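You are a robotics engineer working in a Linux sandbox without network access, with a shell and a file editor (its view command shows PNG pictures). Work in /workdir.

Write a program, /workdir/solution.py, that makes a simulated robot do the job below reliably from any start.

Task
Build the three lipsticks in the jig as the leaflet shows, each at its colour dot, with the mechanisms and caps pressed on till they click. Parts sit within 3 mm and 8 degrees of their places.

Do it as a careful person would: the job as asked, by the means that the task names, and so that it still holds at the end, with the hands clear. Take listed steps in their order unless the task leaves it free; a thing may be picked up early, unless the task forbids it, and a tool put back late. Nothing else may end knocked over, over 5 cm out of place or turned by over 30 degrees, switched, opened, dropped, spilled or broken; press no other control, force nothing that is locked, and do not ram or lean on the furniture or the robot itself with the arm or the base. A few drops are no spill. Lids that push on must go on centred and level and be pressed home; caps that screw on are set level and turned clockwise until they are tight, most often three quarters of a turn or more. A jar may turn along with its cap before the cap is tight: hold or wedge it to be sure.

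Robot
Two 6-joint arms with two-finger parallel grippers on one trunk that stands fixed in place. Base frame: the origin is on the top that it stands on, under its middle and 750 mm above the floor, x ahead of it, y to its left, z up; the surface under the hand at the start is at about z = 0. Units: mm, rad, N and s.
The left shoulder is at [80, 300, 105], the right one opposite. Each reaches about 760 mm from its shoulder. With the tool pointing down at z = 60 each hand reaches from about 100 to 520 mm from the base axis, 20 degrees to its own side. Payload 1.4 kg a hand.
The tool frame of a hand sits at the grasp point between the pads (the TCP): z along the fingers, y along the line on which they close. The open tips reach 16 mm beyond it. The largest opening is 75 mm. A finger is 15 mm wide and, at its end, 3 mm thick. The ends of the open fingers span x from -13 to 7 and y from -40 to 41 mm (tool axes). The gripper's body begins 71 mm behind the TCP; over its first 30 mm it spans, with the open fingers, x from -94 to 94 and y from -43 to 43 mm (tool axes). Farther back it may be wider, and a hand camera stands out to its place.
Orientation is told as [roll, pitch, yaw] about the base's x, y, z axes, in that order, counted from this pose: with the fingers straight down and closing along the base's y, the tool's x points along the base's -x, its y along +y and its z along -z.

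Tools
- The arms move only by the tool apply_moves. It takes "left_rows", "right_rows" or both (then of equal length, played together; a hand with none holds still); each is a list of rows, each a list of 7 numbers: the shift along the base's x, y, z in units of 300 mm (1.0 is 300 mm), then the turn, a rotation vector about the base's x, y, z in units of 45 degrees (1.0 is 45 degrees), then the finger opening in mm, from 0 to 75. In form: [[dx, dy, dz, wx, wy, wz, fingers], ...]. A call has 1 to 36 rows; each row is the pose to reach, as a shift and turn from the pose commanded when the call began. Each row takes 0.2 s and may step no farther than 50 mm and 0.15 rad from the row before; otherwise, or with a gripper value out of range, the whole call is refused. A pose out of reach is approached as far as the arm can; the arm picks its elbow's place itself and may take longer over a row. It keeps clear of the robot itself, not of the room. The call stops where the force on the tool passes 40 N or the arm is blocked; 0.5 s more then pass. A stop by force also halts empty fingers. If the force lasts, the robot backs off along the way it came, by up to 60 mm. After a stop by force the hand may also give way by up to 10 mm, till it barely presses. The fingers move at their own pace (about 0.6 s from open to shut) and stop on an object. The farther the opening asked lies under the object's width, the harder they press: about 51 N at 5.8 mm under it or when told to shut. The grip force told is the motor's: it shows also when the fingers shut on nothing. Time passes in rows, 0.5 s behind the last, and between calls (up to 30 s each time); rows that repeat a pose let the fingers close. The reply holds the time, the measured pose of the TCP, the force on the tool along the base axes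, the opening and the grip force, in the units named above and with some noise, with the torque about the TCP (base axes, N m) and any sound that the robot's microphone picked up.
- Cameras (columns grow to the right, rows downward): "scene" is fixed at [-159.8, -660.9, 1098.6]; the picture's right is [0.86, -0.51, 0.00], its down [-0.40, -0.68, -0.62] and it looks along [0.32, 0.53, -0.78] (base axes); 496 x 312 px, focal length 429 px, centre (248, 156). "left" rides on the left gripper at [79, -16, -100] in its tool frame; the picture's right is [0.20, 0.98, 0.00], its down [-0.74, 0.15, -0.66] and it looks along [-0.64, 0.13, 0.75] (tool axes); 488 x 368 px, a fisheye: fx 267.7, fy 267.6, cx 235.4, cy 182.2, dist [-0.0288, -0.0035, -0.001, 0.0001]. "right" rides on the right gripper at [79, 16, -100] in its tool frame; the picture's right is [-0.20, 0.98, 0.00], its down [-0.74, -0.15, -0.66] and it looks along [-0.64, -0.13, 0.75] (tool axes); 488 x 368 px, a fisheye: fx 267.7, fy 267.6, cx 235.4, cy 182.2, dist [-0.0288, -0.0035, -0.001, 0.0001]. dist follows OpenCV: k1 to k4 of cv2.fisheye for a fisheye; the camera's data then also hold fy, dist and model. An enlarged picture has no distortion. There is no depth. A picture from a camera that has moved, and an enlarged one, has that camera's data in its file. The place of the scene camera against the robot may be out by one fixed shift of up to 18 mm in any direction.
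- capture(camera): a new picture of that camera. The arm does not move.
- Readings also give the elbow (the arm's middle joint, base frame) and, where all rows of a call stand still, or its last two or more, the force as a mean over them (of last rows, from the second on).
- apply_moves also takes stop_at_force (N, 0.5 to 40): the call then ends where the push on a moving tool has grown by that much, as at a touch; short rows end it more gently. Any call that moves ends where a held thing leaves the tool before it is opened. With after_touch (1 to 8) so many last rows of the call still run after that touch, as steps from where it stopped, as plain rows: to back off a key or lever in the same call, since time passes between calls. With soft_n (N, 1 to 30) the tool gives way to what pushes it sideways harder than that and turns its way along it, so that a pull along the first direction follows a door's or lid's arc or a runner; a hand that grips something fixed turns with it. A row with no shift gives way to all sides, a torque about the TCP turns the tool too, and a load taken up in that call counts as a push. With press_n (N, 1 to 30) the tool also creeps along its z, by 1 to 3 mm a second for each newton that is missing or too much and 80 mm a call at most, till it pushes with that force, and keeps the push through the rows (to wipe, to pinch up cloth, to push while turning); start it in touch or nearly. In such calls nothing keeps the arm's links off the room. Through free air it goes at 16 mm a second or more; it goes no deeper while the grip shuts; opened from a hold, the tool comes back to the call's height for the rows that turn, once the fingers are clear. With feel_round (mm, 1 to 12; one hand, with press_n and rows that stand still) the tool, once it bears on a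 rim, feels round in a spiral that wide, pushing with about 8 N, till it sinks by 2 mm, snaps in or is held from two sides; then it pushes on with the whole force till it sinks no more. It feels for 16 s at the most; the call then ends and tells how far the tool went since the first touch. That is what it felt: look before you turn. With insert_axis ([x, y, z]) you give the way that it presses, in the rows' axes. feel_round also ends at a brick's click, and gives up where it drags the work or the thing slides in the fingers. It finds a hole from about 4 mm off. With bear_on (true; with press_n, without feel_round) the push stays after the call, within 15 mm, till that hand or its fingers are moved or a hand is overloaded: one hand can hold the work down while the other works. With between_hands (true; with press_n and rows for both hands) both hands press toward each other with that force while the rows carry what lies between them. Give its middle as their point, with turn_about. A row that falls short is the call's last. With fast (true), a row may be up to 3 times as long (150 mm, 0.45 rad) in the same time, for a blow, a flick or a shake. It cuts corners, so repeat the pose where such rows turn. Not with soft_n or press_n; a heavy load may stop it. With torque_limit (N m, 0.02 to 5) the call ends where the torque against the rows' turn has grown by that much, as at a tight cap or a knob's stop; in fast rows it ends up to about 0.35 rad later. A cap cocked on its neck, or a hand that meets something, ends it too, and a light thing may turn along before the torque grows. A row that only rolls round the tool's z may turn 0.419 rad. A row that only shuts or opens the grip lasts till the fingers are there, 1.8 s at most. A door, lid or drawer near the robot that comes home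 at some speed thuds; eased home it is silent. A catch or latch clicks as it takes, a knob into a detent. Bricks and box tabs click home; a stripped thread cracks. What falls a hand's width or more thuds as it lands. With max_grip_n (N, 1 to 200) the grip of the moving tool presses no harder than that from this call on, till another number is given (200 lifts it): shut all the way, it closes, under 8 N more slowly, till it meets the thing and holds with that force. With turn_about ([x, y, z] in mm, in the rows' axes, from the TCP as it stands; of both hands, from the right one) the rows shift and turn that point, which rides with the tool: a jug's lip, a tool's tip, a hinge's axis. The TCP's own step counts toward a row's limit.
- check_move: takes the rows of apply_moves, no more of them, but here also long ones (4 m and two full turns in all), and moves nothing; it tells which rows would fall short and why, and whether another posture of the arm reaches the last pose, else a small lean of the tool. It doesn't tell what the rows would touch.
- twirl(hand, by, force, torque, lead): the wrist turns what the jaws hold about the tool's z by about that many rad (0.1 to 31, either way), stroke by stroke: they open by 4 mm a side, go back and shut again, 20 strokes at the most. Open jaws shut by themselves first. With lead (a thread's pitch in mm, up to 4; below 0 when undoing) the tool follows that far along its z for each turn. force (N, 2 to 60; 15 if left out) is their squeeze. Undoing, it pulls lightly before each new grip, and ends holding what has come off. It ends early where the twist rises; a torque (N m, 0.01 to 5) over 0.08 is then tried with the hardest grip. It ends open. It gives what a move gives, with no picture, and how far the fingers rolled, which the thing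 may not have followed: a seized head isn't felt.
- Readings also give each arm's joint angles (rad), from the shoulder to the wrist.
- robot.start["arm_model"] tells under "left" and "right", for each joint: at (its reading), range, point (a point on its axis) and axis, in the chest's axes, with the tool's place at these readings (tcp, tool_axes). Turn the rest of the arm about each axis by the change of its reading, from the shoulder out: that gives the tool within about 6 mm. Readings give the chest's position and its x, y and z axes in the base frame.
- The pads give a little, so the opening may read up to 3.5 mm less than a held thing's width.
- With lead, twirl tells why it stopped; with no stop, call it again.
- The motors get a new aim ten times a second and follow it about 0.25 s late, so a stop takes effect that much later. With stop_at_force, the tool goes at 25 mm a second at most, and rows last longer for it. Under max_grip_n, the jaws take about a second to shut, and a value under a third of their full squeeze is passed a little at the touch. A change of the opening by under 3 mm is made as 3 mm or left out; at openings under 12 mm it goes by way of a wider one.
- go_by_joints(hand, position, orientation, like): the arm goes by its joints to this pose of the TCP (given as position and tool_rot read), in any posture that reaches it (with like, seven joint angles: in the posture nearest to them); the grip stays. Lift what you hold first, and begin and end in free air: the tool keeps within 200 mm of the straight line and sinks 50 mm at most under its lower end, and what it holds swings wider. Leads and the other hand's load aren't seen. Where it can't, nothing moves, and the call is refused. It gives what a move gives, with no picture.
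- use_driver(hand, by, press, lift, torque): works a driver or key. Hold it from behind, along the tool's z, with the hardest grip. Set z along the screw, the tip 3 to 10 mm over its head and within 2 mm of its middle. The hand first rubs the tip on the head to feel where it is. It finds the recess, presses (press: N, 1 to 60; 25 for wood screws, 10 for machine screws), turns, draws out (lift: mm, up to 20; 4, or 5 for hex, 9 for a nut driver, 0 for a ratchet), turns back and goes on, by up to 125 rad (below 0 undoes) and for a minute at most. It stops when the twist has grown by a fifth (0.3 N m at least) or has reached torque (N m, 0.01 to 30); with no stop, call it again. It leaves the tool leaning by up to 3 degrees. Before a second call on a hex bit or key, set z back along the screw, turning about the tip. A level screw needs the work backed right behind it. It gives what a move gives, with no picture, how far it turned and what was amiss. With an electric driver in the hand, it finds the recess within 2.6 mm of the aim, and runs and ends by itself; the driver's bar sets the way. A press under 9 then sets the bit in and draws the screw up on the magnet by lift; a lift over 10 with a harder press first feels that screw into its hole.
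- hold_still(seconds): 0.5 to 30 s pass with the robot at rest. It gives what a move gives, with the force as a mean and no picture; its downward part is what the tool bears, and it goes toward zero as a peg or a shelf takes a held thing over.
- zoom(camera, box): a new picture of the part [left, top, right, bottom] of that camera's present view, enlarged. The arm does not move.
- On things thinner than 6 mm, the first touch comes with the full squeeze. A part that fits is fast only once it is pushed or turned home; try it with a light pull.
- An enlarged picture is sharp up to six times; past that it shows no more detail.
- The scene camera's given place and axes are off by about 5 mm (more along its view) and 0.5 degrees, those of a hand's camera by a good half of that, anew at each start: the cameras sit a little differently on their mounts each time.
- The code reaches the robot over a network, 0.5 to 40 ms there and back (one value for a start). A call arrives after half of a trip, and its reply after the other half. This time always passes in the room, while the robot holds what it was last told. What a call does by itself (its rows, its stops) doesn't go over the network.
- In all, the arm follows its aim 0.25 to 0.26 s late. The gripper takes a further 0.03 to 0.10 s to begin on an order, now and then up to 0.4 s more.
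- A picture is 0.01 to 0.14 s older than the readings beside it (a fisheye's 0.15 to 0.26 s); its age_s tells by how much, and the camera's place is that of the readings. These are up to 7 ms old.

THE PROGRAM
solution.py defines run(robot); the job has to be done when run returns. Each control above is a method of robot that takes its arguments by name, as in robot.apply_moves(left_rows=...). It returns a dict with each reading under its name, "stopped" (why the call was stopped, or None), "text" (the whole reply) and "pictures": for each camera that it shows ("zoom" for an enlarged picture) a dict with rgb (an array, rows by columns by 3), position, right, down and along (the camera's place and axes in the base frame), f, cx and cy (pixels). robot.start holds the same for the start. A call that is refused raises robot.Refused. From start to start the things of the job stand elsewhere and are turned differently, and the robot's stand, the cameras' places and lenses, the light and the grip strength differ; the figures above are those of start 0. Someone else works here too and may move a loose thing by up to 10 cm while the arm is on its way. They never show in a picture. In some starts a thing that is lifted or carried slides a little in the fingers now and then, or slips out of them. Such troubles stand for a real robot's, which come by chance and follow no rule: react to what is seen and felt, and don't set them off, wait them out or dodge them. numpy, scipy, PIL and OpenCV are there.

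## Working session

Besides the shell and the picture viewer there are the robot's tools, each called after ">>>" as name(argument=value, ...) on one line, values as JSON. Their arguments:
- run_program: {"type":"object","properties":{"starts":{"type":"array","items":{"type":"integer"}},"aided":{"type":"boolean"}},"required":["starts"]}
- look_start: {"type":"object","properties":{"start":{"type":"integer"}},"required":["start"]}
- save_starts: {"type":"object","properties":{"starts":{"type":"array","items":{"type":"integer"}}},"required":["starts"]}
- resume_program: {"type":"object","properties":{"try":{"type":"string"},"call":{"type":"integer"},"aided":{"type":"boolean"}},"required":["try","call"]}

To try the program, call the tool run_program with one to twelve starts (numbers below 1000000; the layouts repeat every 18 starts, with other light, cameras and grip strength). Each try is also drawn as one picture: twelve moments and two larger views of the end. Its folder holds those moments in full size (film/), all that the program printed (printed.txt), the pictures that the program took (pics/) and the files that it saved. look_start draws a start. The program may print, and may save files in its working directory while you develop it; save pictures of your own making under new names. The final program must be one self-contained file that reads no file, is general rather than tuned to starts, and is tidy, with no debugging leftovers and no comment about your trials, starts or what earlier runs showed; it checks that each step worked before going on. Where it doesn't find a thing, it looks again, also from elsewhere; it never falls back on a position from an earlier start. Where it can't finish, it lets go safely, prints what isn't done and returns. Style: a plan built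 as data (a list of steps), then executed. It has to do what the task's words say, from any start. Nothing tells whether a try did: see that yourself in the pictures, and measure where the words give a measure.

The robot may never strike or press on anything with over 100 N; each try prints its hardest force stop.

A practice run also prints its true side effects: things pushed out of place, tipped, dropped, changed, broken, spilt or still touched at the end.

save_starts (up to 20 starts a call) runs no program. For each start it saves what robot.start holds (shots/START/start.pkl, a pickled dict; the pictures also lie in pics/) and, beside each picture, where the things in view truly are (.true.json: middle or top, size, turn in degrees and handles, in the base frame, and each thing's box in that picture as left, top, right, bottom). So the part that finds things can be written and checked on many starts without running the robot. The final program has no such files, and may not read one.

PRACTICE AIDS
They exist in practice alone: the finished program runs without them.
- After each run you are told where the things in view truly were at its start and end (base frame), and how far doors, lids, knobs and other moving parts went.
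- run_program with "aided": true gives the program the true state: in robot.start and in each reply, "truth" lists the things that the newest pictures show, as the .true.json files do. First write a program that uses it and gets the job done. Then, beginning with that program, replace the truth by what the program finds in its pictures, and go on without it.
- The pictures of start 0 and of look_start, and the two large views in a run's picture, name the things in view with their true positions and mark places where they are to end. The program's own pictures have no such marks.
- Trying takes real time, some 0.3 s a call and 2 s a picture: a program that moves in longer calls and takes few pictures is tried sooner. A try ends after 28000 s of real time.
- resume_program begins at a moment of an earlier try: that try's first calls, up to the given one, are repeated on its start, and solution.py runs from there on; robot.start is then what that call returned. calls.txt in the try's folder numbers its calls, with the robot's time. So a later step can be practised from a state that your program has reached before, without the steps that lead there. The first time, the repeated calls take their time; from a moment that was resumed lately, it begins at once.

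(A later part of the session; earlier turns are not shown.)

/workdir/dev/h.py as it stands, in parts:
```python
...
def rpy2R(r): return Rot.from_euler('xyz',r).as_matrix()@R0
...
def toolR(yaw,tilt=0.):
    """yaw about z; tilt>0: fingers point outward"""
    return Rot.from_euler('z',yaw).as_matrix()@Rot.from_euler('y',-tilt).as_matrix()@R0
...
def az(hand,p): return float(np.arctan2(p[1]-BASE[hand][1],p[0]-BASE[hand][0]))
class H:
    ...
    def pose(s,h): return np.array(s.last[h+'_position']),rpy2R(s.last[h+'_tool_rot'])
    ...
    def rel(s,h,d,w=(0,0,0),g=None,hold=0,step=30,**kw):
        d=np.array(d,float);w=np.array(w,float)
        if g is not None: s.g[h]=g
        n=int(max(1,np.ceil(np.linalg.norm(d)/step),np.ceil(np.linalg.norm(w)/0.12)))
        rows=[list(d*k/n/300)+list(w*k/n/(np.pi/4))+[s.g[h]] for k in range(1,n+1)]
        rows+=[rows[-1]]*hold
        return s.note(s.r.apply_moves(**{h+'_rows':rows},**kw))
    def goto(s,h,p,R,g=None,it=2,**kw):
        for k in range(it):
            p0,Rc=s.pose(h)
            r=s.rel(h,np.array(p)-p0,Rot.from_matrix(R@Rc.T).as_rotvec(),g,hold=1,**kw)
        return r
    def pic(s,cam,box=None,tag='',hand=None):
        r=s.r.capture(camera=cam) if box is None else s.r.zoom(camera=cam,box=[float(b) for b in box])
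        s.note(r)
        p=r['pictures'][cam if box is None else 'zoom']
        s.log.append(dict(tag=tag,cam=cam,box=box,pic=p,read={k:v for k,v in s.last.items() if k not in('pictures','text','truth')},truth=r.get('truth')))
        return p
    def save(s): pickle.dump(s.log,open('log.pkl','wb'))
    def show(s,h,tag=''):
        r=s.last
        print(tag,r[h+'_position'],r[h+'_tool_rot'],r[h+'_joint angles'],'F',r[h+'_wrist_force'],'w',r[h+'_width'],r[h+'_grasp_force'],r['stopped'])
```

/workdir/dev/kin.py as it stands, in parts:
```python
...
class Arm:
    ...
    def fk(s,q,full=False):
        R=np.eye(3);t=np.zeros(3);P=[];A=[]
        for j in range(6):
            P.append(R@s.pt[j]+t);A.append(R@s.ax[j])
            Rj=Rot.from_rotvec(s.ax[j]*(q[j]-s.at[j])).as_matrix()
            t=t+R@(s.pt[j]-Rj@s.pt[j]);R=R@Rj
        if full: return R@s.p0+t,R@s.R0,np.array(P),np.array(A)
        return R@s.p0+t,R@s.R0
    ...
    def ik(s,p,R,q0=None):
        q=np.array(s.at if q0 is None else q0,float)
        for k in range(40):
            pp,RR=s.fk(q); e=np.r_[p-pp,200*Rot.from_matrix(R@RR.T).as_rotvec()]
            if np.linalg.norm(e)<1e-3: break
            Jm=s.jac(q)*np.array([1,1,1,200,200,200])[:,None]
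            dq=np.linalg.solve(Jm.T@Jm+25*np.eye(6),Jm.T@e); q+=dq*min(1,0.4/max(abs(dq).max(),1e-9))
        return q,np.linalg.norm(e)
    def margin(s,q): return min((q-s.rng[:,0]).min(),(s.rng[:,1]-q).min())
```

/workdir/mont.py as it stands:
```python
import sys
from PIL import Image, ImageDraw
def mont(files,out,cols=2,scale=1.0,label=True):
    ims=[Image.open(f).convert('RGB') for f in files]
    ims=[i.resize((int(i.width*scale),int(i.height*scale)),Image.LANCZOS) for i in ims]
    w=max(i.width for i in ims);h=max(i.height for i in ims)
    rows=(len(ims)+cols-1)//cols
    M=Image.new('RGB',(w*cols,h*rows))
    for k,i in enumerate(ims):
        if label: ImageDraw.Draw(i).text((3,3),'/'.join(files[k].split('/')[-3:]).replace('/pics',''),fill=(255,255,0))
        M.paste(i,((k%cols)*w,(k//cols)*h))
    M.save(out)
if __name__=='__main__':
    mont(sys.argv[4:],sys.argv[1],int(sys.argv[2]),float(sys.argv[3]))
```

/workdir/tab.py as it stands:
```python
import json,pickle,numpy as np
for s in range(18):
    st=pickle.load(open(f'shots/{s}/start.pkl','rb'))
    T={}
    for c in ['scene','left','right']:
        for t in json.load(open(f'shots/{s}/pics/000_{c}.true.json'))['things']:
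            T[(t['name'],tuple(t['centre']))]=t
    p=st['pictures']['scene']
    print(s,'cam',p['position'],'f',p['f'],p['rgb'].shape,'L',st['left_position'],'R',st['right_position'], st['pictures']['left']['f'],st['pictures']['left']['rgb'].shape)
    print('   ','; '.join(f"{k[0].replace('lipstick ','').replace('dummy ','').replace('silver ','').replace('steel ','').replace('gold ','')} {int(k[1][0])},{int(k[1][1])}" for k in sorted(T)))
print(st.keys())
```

```bash
cd /workdir; ls -la runs/007_start7 runs/007_start25 | head -30; ls runs/007_start7/pics | head -12
```

```text
runs/007_start25:
total 65216
drwxr-xr-x 4 agent agent     4096 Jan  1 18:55 .
drwxr-xr-x 9 agent agent     4096 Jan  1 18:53 ..
-rw-r--r-- 1 agent agent     5371 Jan  1  1970 calls.txt
drwxr-xr-x 2 agent agent     4096 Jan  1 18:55 film
-rw-r--r-- 1 agent agent  1625589 Jan  1  1970 film.png
-rw-r--r-- 1 agent agent 65115209 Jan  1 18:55 log.pkl
drwxr-xr-x 2 agent agent    12288 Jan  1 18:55 pics
-rw-r--r-- 1 agent agent        0 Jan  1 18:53 printed.txt
-rw-r--r-- 1 agent agent     1396 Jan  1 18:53 solution.py

runs/007_start7:
total 65300
drwxr-xr-x 4 agent agent     4096 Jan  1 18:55 .
drwxr-xr-x 9 agent agent     4096 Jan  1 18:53 ..
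-rw-r--r-- 1 agent agent     5375 Jan  1  1970 calls.txt
drwxr-xr-x 2 agent agent     4096 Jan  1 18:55 film
-rw-r--r-- 1 agent agent  1708131 Jan  1  1970 film.png
-rw-r--r-- 1 agent agent 65115209 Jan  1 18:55 log.pkl
drwxr-xr-x 2 agent agent    12288 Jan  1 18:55 pics
-rw-r--r-- 1 agent agent        0 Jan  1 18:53 printed.txt
-rw-r--r-- 1 agent agent     1396 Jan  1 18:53 solution.py
000_left.json
000_left.png
000_right.json
000_right.png
000_scene.json
000_scene.png
001_zoom.json
001_zoom.png
005_left.json
005_left.png
006_zoom.json
006_zoom.png
```

```bash
cd /workdir; cat > dev/cam.py <<'EOF'
import numpy as np, cv2
from scipy.spatial.transform import Rotation as Rot
class Cam:
    def __init__(s,pic):
        s.rgb=pic['rgb']; s.f=pic['f']; s.fy=pic.get('fy',pic['f']); s.cx=pic['cx']; s.cy=pic['cy']; s.dist=pic.get('dist')
        s.R=Rot.from_matrix(np.array([pic['right'],pic['down'],pic['along']]).T).as_matrix(); s.p=np.array(pic['position'],float)
    def pc(s,X):
        x,y,z=X[...,0],X[...,1],X[...,2]
        if s.dist is None:
            z=np.maximum(z,1e-3); return np.stack([s.f*x/z+s.cx,s.fy*y/z+s.cy],-1)
        r=np.hypot(x,y)+1e-9; t=np.arctan2(r,z); k=s.dist; t2=t*t
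        d=t*(1+t2*(k[0]+t2*(k[1]+t2*(k[2]+t2*k[3]))))/r
        return np.stack([s.f*x*d+s.cx,s.fy*y*d+s.cy],-1)
    def proj(s,X): return s.pc((np.asarray(X,float)-s.p)@s.R)
    def rect(s,z,x0,x1,y0,y1,res):
        """top view: rows = -x, cols = -y"""
        xs=np.arange(x1,x0,-res);ys=np.arange(y1,y0,-res)
        X=np.stack(np.broadcast_arrays(xs[:,None],ys[None,:],z),-1)
        uv=s.proj(X).astype(np.float32)-0.5
        return cv2.remap(s.rgb,uv[...,0],uv[...,1],cv2.INTER_CUBIC)
EOF
cat > /tmp/t.py <<'EOF'
import sys; sys.path.insert(0,'/workdir/dev')
from cam import *
import pickle
from PIL import Image
L=pickle.load(open('runs/007_start7/log.pkl','rb'))
c=Cam(L[0]['pic'])
im=c.rect(16,190,400,-120,160,0.25)
Image.fromarray(im).save('/tmp/m.png')
EOF
python3 /tmp/t.py
```

```text
(no output)
```

View /tmp/m.png

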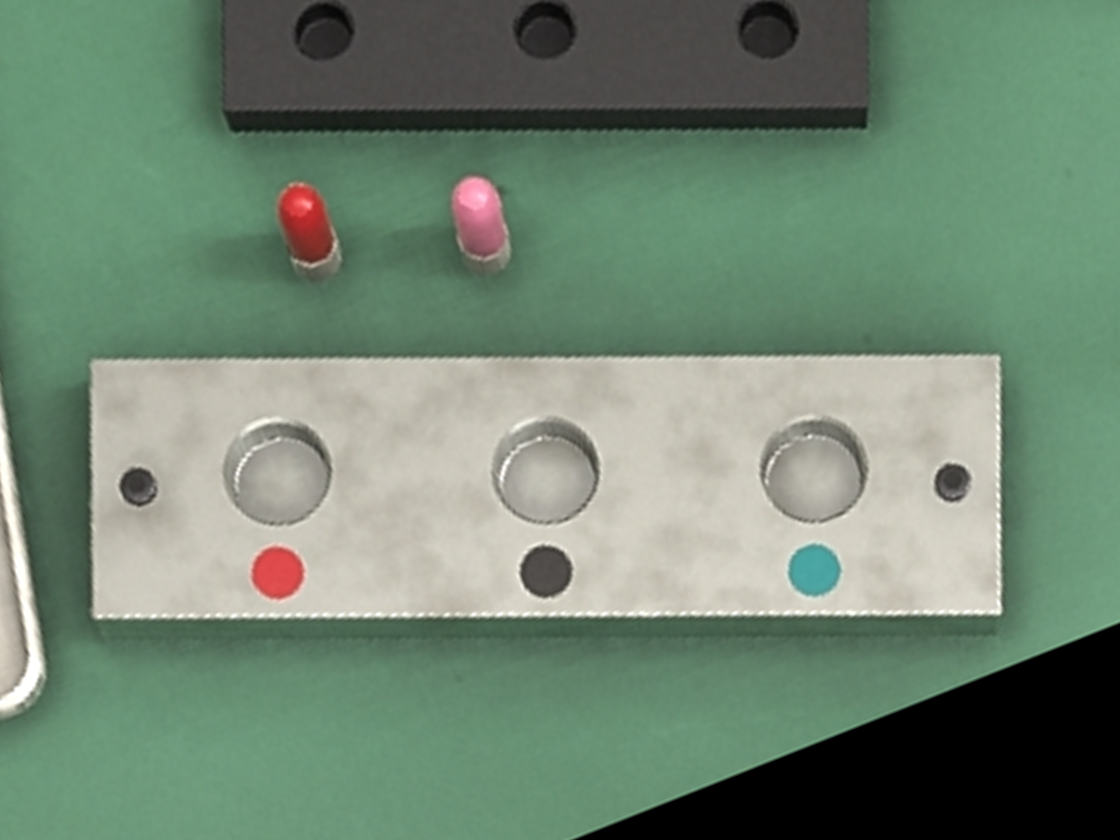

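```bash
cd /workdir; df -h . | tail -1; cat > dev/fit0.py <<'EOF'
import numpy as np, cv2, pickle
from cam import *
from scipy import ndimage as ndi
def circ(c,r,n=40,a0=0,a1=2*np.pi):
    a=a0+(a1-a0)*(np.arange(n)+.5)/n
    return np.array(c)+r*np.c_[np.cos(a),np.sin(a),0*a], np.c_[-np.sin(a),np.cos(a),0*a]
def seg(a,b,n):
    a=np.array(a,float);b=np.array(b,float);t=(np.arange(n)+.5)[:,None]/n
    return a+(b-a)*t, np.tile((b-a)/np.linalg.norm(b-a),(n,1))
def cat(L): return np.vstack([l[0] for l in L]),np.vstack([l[1] for l in L])
def lin(rgb): return np.sqrt((rgb.astype(np.float32)/255)**2.2+0.002)
def normals(cam,R,p,X,T):
    u=cam.pc((X-p)@R); t=cam.pc((X+.1*T-p)@R)-u; t/=np.linalg.norm(t,axis=-1,keepdims=True)+1e-12
    return u,np.stack([t[...,1],-t[...,0]],-1)
def probe(img,u,n,rng,step=0.5):
    s=np.arange(-rng-1,rng+1+1e-6,step)
    P=(u[:,None]+n[:,None]*s[None,:,None]-PO).astype(np.float32)
    v=cv2.remap(img,P[...,0],P[...,1],cv2.INTER_CUBIC,borderMode=cv2.BORDER_REPLICATE)
    g=np.linalg.norm(v[:,2:]-v[:,:-2],axis=-1)/(2*step); s=s[1:-1]
    k=np.argmax(g[:,1:-1]*np.exp(-.5*(s[1:-1]/rng)**2),1)+1; i=np.arange(len(u))
    a,b,c=g[i,k-1],g[i,k],g[i,k+1]
    d=np.clip(.5*(a-c)/np.minimum(a-2*b+c,-1e-9),-1,1)
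    return s[k]+d*step,b
PO=0.5
def fingers_mask(L,hand):
    ims=np.array([e['pic']['rgb'] for e in L if e['cam']==hand and e['box'] is None]).astype(np.float32)
    m=np.percentile(ims[...,1].astype(float)-ims[...,0],75,axis=0)
    b=np.percentile(ims.mean(-1),85,axis=0)
    return cv2.dilate(((b<95)&(m<12)).astype(np.uint8),np.ones((9,9)))
EOF
cat > /tmp/t.py <<'EOF'
import sys; sys.path.insert(0,'/workdir/dev')
from fit0 import *
from PIL import Image
from scipy.optimize import least_squares
run=sys.argv[1]
L=pickle.load(open(f'runs/{run}/log.pkl','rb'))
JC=np.array([282.5,23.5,16.]);PITCH=66.
def jig():
    P=[]
    for k in (-1,0,1):
        P+=[circ(JC+[-25,k*PITCH,0],6.5,24),circ(JC+[0,k*PITCH,0],13.3,30)]
    for x in (-36,28): P.append(seg(JC+[x,-112,0],JC+[x,112,0],50))
    for y in (-112,112): P.append(seg(JC+[-36,y,0],JC+[28,y,0],20))
    return cat(P)
X,T=jig()
masks={h:fingers_mask(L,h) for h in ('left','right')}
out=[];ims=[]
for i,e in enumerate(L):
    if e['tag']!='jig' or e['cam']=='scene' or e['box'] is not None: continue
    c=Cam(e['pic']);img=cv2.GaussianBlur(lin(c.rgb),(0,0),0.7);M=masks[e['cam']]
    def ok(u):
        ui=np.clip(u.astype(int),0,[487,367]); return (M[ui[...,1],ui[...,0]]==0)&(u[...,0]>6)&(u[...,0]<482)&(u[...,1]>6)&(u[...,1]<362)
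    b=cv2.GaussianBlur(img,(0,0),2); gx=cv2.Sobel(b,-1,1,0)/8;gy=cv2.Sobel(b,-1,0,1)/8
    best=(-1,)
    G=np.stack(np.meshgrid(np.arange(-36,37,3),np.arange(-36,37,3)),-1).reshape(-1,1,2)
    for dz in (-15,0,15):
      for rz in np.radians(np.arange(-8,9,2)):
        R=Rot.from_rotvec([0,0,rz]).as_matrix()@c.R;p=JC+Rot.from_rotvec([0,0,rz]).apply(c.p-JC)+[0,0,dz]
        u,n=normals(c,R,p,X,T);U=u+G;o=ok(U);ui=np.clip(U.astype(int),0,[487,367])
        g=np.linalg.norm(gx[ui[...,1],ui[...,0]]*n[:,:1]+gy[ui[...,1],ui[...,0]]*n[:,1:],axis=-1)
        sc=(np.minimum(g,.04)*o).sum(1);k=sc.argmax()
        if sc[k]>best[0]: best=(sc[k],R,p,u+G[k,0],o[k])
    _,R,p,ut,o=best
    def upd(x): return Rot.from_rotvec(x[:3]).as_matrix()@R,p+x[3:]
    def prj(x): RR,pp=upd(x); return c.pc((X-pp)@RR)
    R,p=upd(least_squares(lambda x:np.r_[(prj(x)-ut)[o].ravel(),x[:3]*30,x[3:]*.3],np.zeros(6)).x)
    for rg in (5,4,3,2,2,1.5,1.5):
        u,n=normals(c,R,p,X,T);d,g=probe(img,u,n,rg);w=ok(u)*np.minimum(g/.03,1)
        r=least_squares(lambda x:np.r_[w*(((prj(x)-u)*n).sum(1)-d),x[:3]*1,x[3:]*.01],np.zeros(6),loss='cauchy',f_scale=rg/5)
        R,p=upd(r.x)
    res=np.median(abs(r.fun[:-6][w>.5]))
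    out.append(dict(i=i,R=R,p=p,n=int((w>.5).sum()),res=res))
    print(i,e['cam'][0],int((w>.5).sum()),round(res,2),np.round(p-c.p,1),np.round(np.degrees(Rot.from_matrix(R@c.R.T).as_rotvec()),1),np.round(np.degrees(Rot.from_matrix(c.R.T@R).as_rotvec()),1))
    im=c.rgb.copy()
    for a in u[w>.5]: im[int(a[1]),int(a[0])]=(255,255,0)
    ims.append(im)
pickle.dump(out,open(f'/tmp/{run}_jig.pkl','wb'))
Image.fromarray(np.vstack([np.hstack(ims[k:k+3]) for k in (0,25)])).save('/tmp/m.png')
EOF
python3 /tmp/t.py 007_start7
```

```text
/dev/vda        252G  1.6G   80G   2% /
1 l 296 0.36 [-4.4 -5.3 -6. ] [ 0.3 -1.9 -1.7] [-1.8 -1.3  1.2]
3 l 302 0.23 [-1.8 -4.6 -6.8] [-0.1 -2.5 -1.7] [-2.  -1.5  1.8]
4 l 260 0.18 [-2.3 -5.6 -6.7] [-0.1 -2.8 -1.8] [-2.2 -0.7  2.4]
6 l 289 0.17 [-3.1 -5.8 -6.6] [-0.6 -2.3 -2.1] [-2.3 -0.8  2.1]
7 l 224 0.16 [ 0.3 -5.9 -5.6] [-0.5 -3.5 -1.6] [-1.6 -0.4  3.6]
9 l 217 0.19 [ 0.7 -6.1 -7.1] [-0.7 -3.2 -1.8] [-2.  -0.4  3.1]
10 l 207 0.18 [-0.2 -5.9 -6.8] [-0.8 -3.2 -1.9] [-1.9 -0.2  3.2]
12 l 272 0.17 [-3.2 -5.8 -7.8] [-0.9 -3.1 -2.1] [-2.8 -0.5  2.5]
13 l 289 0.15 [-2.1 -4.7 -6.9] [-0.4 -3.  -1.9] [-2.4 -0.8  2.5]
15 l 268 0.14 [-3.5 -5.1 -6.9] [-0.4 -3.3 -1.7] [-2.6 -0.4  2.6]
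16 l 276 0.17 [ 0.9 -6.5 -4.1] [-0.5 -3.9 -1.5] [-1.2 -0.2  4. ]
18 l 302 0.29 [-3.5 -4.4 -5.7] [ 0.5 -2.4 -1.5] [-2.  -1.5  1.4]
19 l 302 0.23 [ 0.2 -4.7 -6.8] [-0.5 -2.5 -1.7] [-2.1 -0.9  2. ]
21 l 273 0.16 [-2.  -5.2 -6.6] [-0.4 -3.5 -1.8] [-2.4 -0.4  3.1]
22 l 271 0.18 [-1.  -6.8 -6. ] [-0.8 -2.7 -1.9] [-1.9 -0.2  2.8]
24 l 223 0.15 [-3.8 -5.  -7.2] [-0.6 -3.  -2.1] [-2.7 -0.6  2.4]
25 l 295 0.14 [-4.2 -5.1 -6.5] [-0.2 -2.5 -2.1] [-2.4 -1.3  1.9]
27 l 302 0.18 [-4.6 -6.  -6.4] [ 0.1 -1.9 -1.9] [-2.  -1.2  1.4]
28 l 280 0.17 [-0.2 -5.  -6.5] [-0.3 -3.4 -1.7] [-2.1 -0.7  3.1]
30 l 226 0.19 [ 1.5 -5.9 -6.9] [-0.9 -3.1 -1.6] [-1.8 -0.1  3.2]
31 l 286 0.17 [-2.6 -8.  -5.5] [-0.6 -3.2 -1.9] [-1.9  0.4  3.2]
33 l 252 0.14 [ 0.6 -4.8 -5.7] [-0.2 -3.3 -1.4] [-2.  -0.5  2.9]
55 r 299 0.3 [-2.5 -8.5 -5.5] [ 0.2  0.  -1.3] [-0.2 -1.2  0.6]
57 r 294 0.27 [-1.7 -8.1 -5. ] [ 0.3 -0.1 -1.2] [-0.2 -1.   0.8]
58 r 288 0.27 [ -2.6 -10.4  -5.4] [ 0.   0.1 -1.1] [-0.  -1.   0.5]
60 r 239 0.26 [-2.4 -9.1 -5.1] [-0.  -0.  -1.2] [ 0.  -1.1  0.6]
61 r 248 0.22 [ -0.  -11.5  -3. ] [-0.4  0.  -1.6] [ 0.1 -1.2  1. ]
63 r 274 0.21 [-2.5 -8.6 -5.1] [ 0.1 -0.2 -1.2] [-0.3 -1.   0.6]
64 r 302 0.21 [-0.3 -5.7 -4.9] [-0.1 -0.2 -1.6] [-0.2 -1.4  0.8]
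66 r 292 0.28 [-1.7 -8.6 -5.1] [ 0.   0.1 -1.4] [-0.2 -1.3  0.6]
67 r 300 0.16 [-2.6 -5.4 -3.8] [-0.5 -0.6 -1.3] [-0.7 -1.3  0.6]
69 r 291 0.26 [-1.2 -7.2 -4.3] [ 0.   0.1 -1.2] [-0.  -1.   0.7]
70 r 222 0.26 [ -1.1 -10.5  -3.9] [-0.1  0.2 -1.3] [ 0.2 -0.9  0.9]
72 r 273 0.31 [ -2.1 -11.2  -3.4] [-0.3  0.1 -1.4] [ 0.1 -1.3  0.6]
73 r 293 0.25 [-0.9 -6.3 -5.3] [-0.  -0.5 -1.5] [-0.3 -1.3  0.9]
75 r 260 0.29 [-0.6 -8.1 -6.1] [ 0.3  0.  -1.2] [-0.1 -1.1  0.6]
76 r 277 0.28 [ -0.5 -12.5  -3.8] [ 0.   0.4 -1.2] [-0.1 -0.9  0.9]
78 r 280 0.28 [ -3.6 -10.3  -5.5] [ 0.1 -0.2 -1.1] [-0.4 -1.1  0.3]
79 r 276 0.27 [-1.5 -9.  -4.8] [-0.1 -0.1 -1.5] [-0.  -1.3  0.8]
81 r 293 0.29 [-3.  -8.3 -4.8] [-0.1 -0.3 -1.3] [-0.3 -1.1  0.6]
82 r 294 0.23 [-1.1 -7.7 -4. ] [-0.2 -0.1 -1.5] [-0.2 -1.3  0.8]
84 r 266 0.24 [-2.5 -9.1 -4.6] [-0.1 -0.5 -1.6] [-0.3 -1.4  0.8]
85 r 272 0.23 [ -0.8 -11.2  -3.3] [-0.5  0.4 -1.2] [ 0.3 -1.   0.9]
87 r 294 0.25 [-0.7 -8.3 -4.2] [-0.   0.  -1.4] [-0.2 -1.1  0.8]
```

View /tmp/m.png

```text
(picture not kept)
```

```bash
cd /workdir; cp /tmp/t.py dev/jigfit0.py; python3 dev/jigfit0.py 007_start25 > /dev/null; cat > dev/cal0.py <<'EOF'
import sys; sys.path.insert(0,'/workdir/dev')
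from fit0 import *
from kin import *
np.set_printoptions(suppress=True,linewidth=160,precision=2)
st=pickle.load(open('shots/7/start.pkl','rb'))
JC=np.array([282.5,23.5,16.])
def mount(h):
    s=-1 if h=='left' else 1
    return np.array([79,s*15.7,-99.6]),Rot.from_rotvec([-0.6005,-0.4874,1.3055]).as_matrix() if h=='left' else None
for run in ('007_start7','007_start25'):
    L=pickle.load(open(f'runs/{run}/log.pkl','rb'));F=pickle.load(open(f'/tmp/{run}_jig.pkl','rb'))
    arms={h:Arm(st,h) for h in ('left','right')};MT={}
    for h in arms:
        P=[];Rs=[]
        for e in L:
            if e['cam']==h:
                c=Cam(e['pic']);Rt=rpy2R(e['read'][h+'_tool_rot']);P.append(Rt.T@(c.p-e['read'][h+'_position']));Rs.append(Rt.T@c.R)
        MT[h]=(np.mean(P,0),Rot.from_matrix(Rs).mean().as_matrix());print(h,MT[h][0],np.round(Rot.from_matrix(MT[h][1]).as_rotvec(),4).tolist())
    D=[]
    for f in F:
        e=L[f['i']];h=e['cam'];c=Cam(e['pic']);Rt=c.R@MT[h][1].T;pt=c.p-Rt@MT[h][0]
        q,_=arms[h].ik(pt,Rt,np.array(e['read'][h+'_joint angles'])[J])
        p,R,P,A=arms[h].fk(q,True)
        ms=[(1.0,(P[1]+P[2])/2,1),(0.9,(P[2]+P[3])/2,2),(0.45,P[4],3),(0.4,P[5],4),(0.7,p-R[:,2]*100,5)]
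        tau=np.array([sum(A[j]@np.cross((x-P[j])/1000,[0,0,-9.81*m]) for m,x,k in ms if k>=j) for j in range(6)])
        D.append((h,q,tau,f['R'],f['p']))
    for use in (0,1):
        def res(x,pr=True):
            out=[]
            for h,q,tau,Rm,pm in D:
                y=x[5:23] if h=='left' else x[23:41]
                p,R=arms[h].fk(q+y[:6]+use*y[12:18]*tau)
                Rc=R@MT[h][1]@Rot.from_rotvec(y[6:9]).as_matrix();pc=p+R@(MT[h][0]+y[9:12])
                Rj=Rot.from_rotvec([0,0,x[3]]).as_matrix()
                jc=Rc.T@(JC+x[:3]-pc); jm=Rm.T@(JC-pm)*(1+x[4])
                out.append(np.r_[jc-jm,np.degrees(Rot.from_matrix(Rc.T@Rj@Rm).as_rotvec())*2])
            out=np.array(out)
            if not pr: return out
            pri=np.r_[[1/30,1/30,1/30,1,1],np.tile([10]*6+[100]*3+[1/4]*3+[10]*6,2)]*.3
            return np.r_[out.ravel(),x*pri]
        r=least_squares(res,np.zeros(41),x_scale='jac');x=r.x;o=res(x,False)
        print(run,use,'rms',np.sqrt((o**2).mean(0))/[1,1,1,2,2,2],'jig',x[:3],np.degrees(x[3]),x[4])
        for y in (x[5:23],x[23:]): print('   dq',np.degrees(y[:6]),'mount',np.degrees(y[6:9]),y[9:12],'comp',np.degrees(y[12:]))
EOF
python3 dev/cal0.py
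```

```text
left [ 78.44 -16.05 -99.7 ] [-0.598, -0.4876, 1.3044]
right [ 78.14  16.25 -99.4 ] [-0.5146, -0.6316, 1.6911]
007_start7 0 rms [0.64 0.55 0.34 0.22 0.21 0.15] jig [1.43 5.5  6.34] -0.6917100291232097 0.0004191340783397408
   dq [ 0.53 -0.56  0.68 -2.03  0.47 -2.37] mount [-0.27  0.64  0.69] [ 2.16 -2.04 -3.72] comp [ 0.  0.  0.  0. -0. -0.]
   dq [-0.84 -0.1   0.16  0.1   0.09  1.21] mount [-0.26 -0.16 -0.2 ] [ 2.2   1.61 -2.36] comp [0. 0. 0. 0. 0. 0.]
007_start7 1 rms [0.65 0.47 0.36 0.19 0.19 0.14] jig [0.81 3.98 3.46] -0.8737226750301457 0.0018392276172763402
   dq [ 0.78 -1.04 -1.36 -2.04  0.48 -2.33] mount [0.01 0.67 0.7 ] [ 3.13 -1.91 -0.06] comp [-0.    0.06  0.34  0.31  1.24 -3.47]
   dq [-0.93 -0.94  0.88 -0.19  0.02  1.29] mount [-0.1  -0.23 -0.26] [3.5  1.85 0.18] comp [-0.    0.06 -0.06  0.41  1.43 -0.11]
left [ 79.2  -16.02 -99.72] [-0.5996, -0.4886, 1.304]
right [ 79.06  17.24 -99.46] [-0.5144, -0.6333, 1.6901]
007_start25 0 rms [0.64 0.54 0.35 0.25 0.23 0.15] jig [0.34 5.63 6.41] -0.8653691893307607 0.00024388015063674744
   dq [ 0.58 -0.62  0.67 -2.01  0.42 -2.24] mount [0.19 0.26 0.51] [-1.14 -4.18 -1.96] comp [-0. -0. -0. -0. -0.  0.]
   dq [-0.88 -0.26  0.29  0.01  0.03  1.43] mount [-0.02 -0.04 -0.12] [-0.27  1.79 -1.36] comp [0. 0. 0. 0. 0. 0.]
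007_start25 1 rms [0.64 0.5  0.35 0.22 0.21 0.14] jig [0.38 4.33 2.86] -1.0262771385269673 0.0017466816817732992
   dq [ 0.74 -0.95 -1.39 -2.04  0.45 -2.26] mount [0.45 0.26 0.49] [ 0.08 -4.    2.17] comp [ 0.    0.05  0.33  0.36  1.2  -2.96]
   dq [-1.02 -0.85  0.61 -0.28 -0.02  1.44] mount [ 0.14 -0.09 -0.17] [1.23 1.95 1.64] comp [ 0.    0.04 -0.01  0.4   1.59 -0.6 ]
```

```bash
cd /workdir
cat > dev/t7.py <<'EOF'
"""experiments on start 7 with a hard-coded calibration (dev only)"""
from kin import *
DQ={'left':np.radians([0.55,-0.6,0.68,-2.02,0.45,-2.3]),'right':np.radians([-0.86,-0.2,0.2,0.05,0.05,1.3])}
ZO=-2.5
class T(H):
    def __init__(s,robot):
        super().__init__(robot); s.arms={k:Arm(pickle.load(open('/workdir/shots/7/start.pkl','rb')),k) for k in DQ}
    def q(s,h): return s.arms[h].ik(*s.pose(h),np.array(s.last[h+'_joint angles'])[J])[0]
    def true(s,h):
        p,R=s.arms[h].fk(s.q(h)+DQ[h]); return p+[0,0,ZO],R
    def go(s,h,p,R,g=None,it=2,**kw):
        q,e=s.arms[h].ik(np.array(p,float)-[0,0,ZO],R,s.q(h))
        if s.arms[h].margin(q-DQ[h])<0 or e>1: print('unreachable',p,q)
        return s.goto(h,*s.arms[h].fk(q-DQ[h]),g,it,**kw)
    def grip(s,h,g,**kw):
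        r=s.rel(h,[0,0,0],g=g,hold=3,**kw); return r
    def save(s):
        pickle.dump(s.log,open('log.pkl','wb'))
    def things(s,*words):
        for t in s.truth or []:
            if any(w in t['name'] for w in words): print('    ',t['name'],t['centre'],'tilt',t['tilt'],t['foot_top_z'])
EOF
cat > solution.py <<'EOF'
import sys; sys.path.insert(0,'/workdir/dev')
from t7 import *
def run(robot):
    h=T(robot)
    def study(hand,xy,zg,name,tilt=10):
        other='left' if hand=='right' else 'right'; s=1 if hand=='left' else -1
        R=toolR(az(hand,xy),np.radians(tilt))
        h.go(hand,[*xy,110],R,g=42,it=1); h.go(hand,[*xy,zg+30],R); h.go(hand,[*xy,zg],R)
        h.pic(hand,[155,90,315,250],name+' before')
        h.grip(hand,0); h.show(hand,name)
        h.go(hand,[*xy,110],R,it=1)
        h.pic(hand,[185,120,285,220],name+' held'); h.things(name)
        P=np.array([300,60*s,130.])
        h.go(hand,P,toolR(-s*0.6,np.radians(tilt)))
        y=az(other,P); d=np.array([np.cos(y),np.sin(y),0])
        h.go(other,P-d*75+[0,0,-5],toolR(y,np.radians(50)),g=75)
        p=h.pic(other,None,name+' side'); h.pic(other,[190,140,280,230],name+' side')
        h.go(other,P-d*150+[0,0,10],toolR(y,np.radians(40)),it=1)
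        h.go(hand,[*xy,110],R,it=1); h.go(hand,[*xy,zg+1],R); h.grip(hand,42); h.go(hand,[*xy,110],R,it=1)
        h.go(other,[300,-s*280,130],toolR(0,0.1),it=1)
    study('left',[258,199],26,'black lipstick base')
    study('left',[377,218],36,'red lipstick cap')
    study('left',[339,88],33,'red dummy')
    study('right',[375,-185],50,'mech')
    study('right',[256,-243],18,'weight')
    study('right',[315,-186],18,'collar')
    h.save()
EOF
```

```text
(no output)
```

>>> run_program(starts=[25], aided=true)

```text
start 25: the program ran to its end; ended at 154 s after 132 calls; force stops 0; side effects: none; picture: runs/008_start25/film.png
truly, at the start (base frame, mm): red lipstick base middle [249.0, 255.0, 19.0], turned -81.0 degrees; steel weight middle [255.0, -187.0, 10.0], turned -89.0 degrees; pink dummy bullet middle [340.0, 46.0, 20.0], turned 75.0 degrees; gold collar middle [309.0, 264.0, 9.0], turned -81.0 degrees; black lipstick base middle [258.0, 199.0, 19.0], turned -81.0 degrees; steel weight middle [256.0, -243.0, 10.0], turned -89.0 degrees; red dummy bullet middle [339.0, 88.0, 20.0], turned 145.0 degrees; gold collar middle [315.0, -186.0, 9.0], turned -89.0 degrees; teal lipstick base middle [240.0, 310.0, 19.0], turned -81.0 degrees; steel weight middle [257.0, -299.0, 10.0], turned -89.0 degrees; purple dummy bullet middle [90.0, -11.0, 20.0], turned -21.0 degrees; gold collar middle [317.0, -298.0, 9.0], turned -89.0 degrees; silver mechanism middle [375.0, -185.0, 31.0], turned -89.0 degrees; red lipstick cap middle [377.0, 218.0, 24.0], turned -81.0 degrees; silver mechanism middle [376.0, -241.0, 31.0], turned -89.0 degrees; black lipstick cap middle [359.0, 329.0, 24.0], turned -81.0 degrees
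truly, at the end (base frame, mm): red lipstick base middle [249.0, 255.0, 19.0], turned -81.0 degrees; steel weight middle [254.0, -183.0, 10.0], turned -89.0 degrees; pink dummy bullet middle [340.0, 46.0, 20.0], turned 75.0 degrees; gold collar middle [309.0, 264.0, 9.0], turned -81.0 degrees; black lipstick base middle [255.0, 198.0, 19.0], turned -80.0 degrees; steel weight middle [253.0, -237.0, 10.0], turned -89.0 degrees; red dummy bullet middle [336.0, 87.0, 20.0], turned 145.0 degrees; gold collar middle [312.0, -180.0, 9.0], turned -88.0 degrees; teal lipstick base middle [241.0, 310.0, 19.0], turned -81.0 degrees; steel weight middle [255.0, -295.0, 10.0], turned -89.0 degrees; purple dummy bullet middle [90.0, -11.0, 20.0], turned -21.0 degrees; gold collar middle [315.0, -294.0, 9.0], turned -89.0 degrees; silver mechanism middle [373.0, -175.0, 31.0], turned -89.0 degrees; red lipstick cap middle [378.0, 217.0, 24.0], turned -83.0 degrees; silver mechanism middle [374.0, -237.0, 31.0], turned -89.0 degrees; black lipstick cap middle [359.0, 329.0, 24.0], turned -81.0 degrees
black lipstick base [254.2, 200.9, 28.3] [-0.012, -0.14, -0.422] [0.459, -0.098, 0.0, 2.297, 0.801, 1.564, 0.037] F [0.0, -0.3, 1.0] w 22.9 59.2 None
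     black lipstick base [255.0, 199.0, 102.0] tilt 0 [87.0, 117.0]
red lipstick cap [371.1, 219.6, 37.4] [-0.011, -0.135, -0.203] [0.244, 0.279, 0.0, 1.845, 0.883, 1.566, 0.042] F [-0.4, 0.7, 0.6] w 22.6 59.5 None
     red lipstick cap [376.0, 216.0, 95.0] tilt 0 [75.0, 115.0]
red dummy [334.2, 91.4, 34.4] [-0.014, -0.138, -0.602] [0.641, 0.363, 0.0, 1.744, 0.897, 1.562, 0.038] F [0.6, -0.4, -0.2] w 10.4 58.4 None
     red dummy bullet [338.0, 87.0, 95.0] tilt 0 [75.0, 114.0]
mech [373.6, -182.1, 52.1] [-0.009, -0.176, 0.391] [0.365, 0.276, 0.0, 1.785, 0.902, 1.574, -0.026] F [0.2, 0.3, 0.6] w 15.4 58.7 None
     silver mechanism [374.0, -179.0, 88.0] tilt 1 [61.0, 115.0]
     silver mechanism [376.0, -241.0, 31.0] tilt 0 [4.0, 58.0]
weight [256.5, -239.5, 20.6] [-0.004, -0.176, 0.326] [0.304, -0.169, 0.0, 2.389, 0.747, 1.571, -0.023] F [0.6, -1.3, 0.2] w 16.2 58.1 None
     steel weight [255.0, -186.0, 10.0] tilt 0 [4.0, 15.0]
     steel weight [254.0, -240.0, 100.0] tilt 0 [94.0, 106.0]
     steel weight [256.0, -298.0, 10.0] tilt 0 [4.0, 15.0]
collar [315.2, -182.3, 20.7] [-0.005, -0.178, 0.461] [0.436, 0.119, 0.0, 2.11, 0.735, 1.571, -0.024] F [0.7, -0.4, 0.5] w 22.6 59.1 None
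     gold collar [309.0, 264.0, 9.0] tilt 0 [4.0, 13.0]
     gold collar [311.0, -184.0, 96.0] tilt 1 [91.0, 101.0]
     gold collar [316.0, -297.0, 9.0] tilt 0 [4.0, 13.0]
```

```bash
cd /workdir; F=($(ls runs/008_start25/pics/*.png | tail -n +4)); python3 mont.py /tmp/m.png 4 0.85 ${F[@]:0:12}; python3 mont.py /tmp/m2.png 4 0.85 ${F[@]:12:12}
```

```text
(no output)
```

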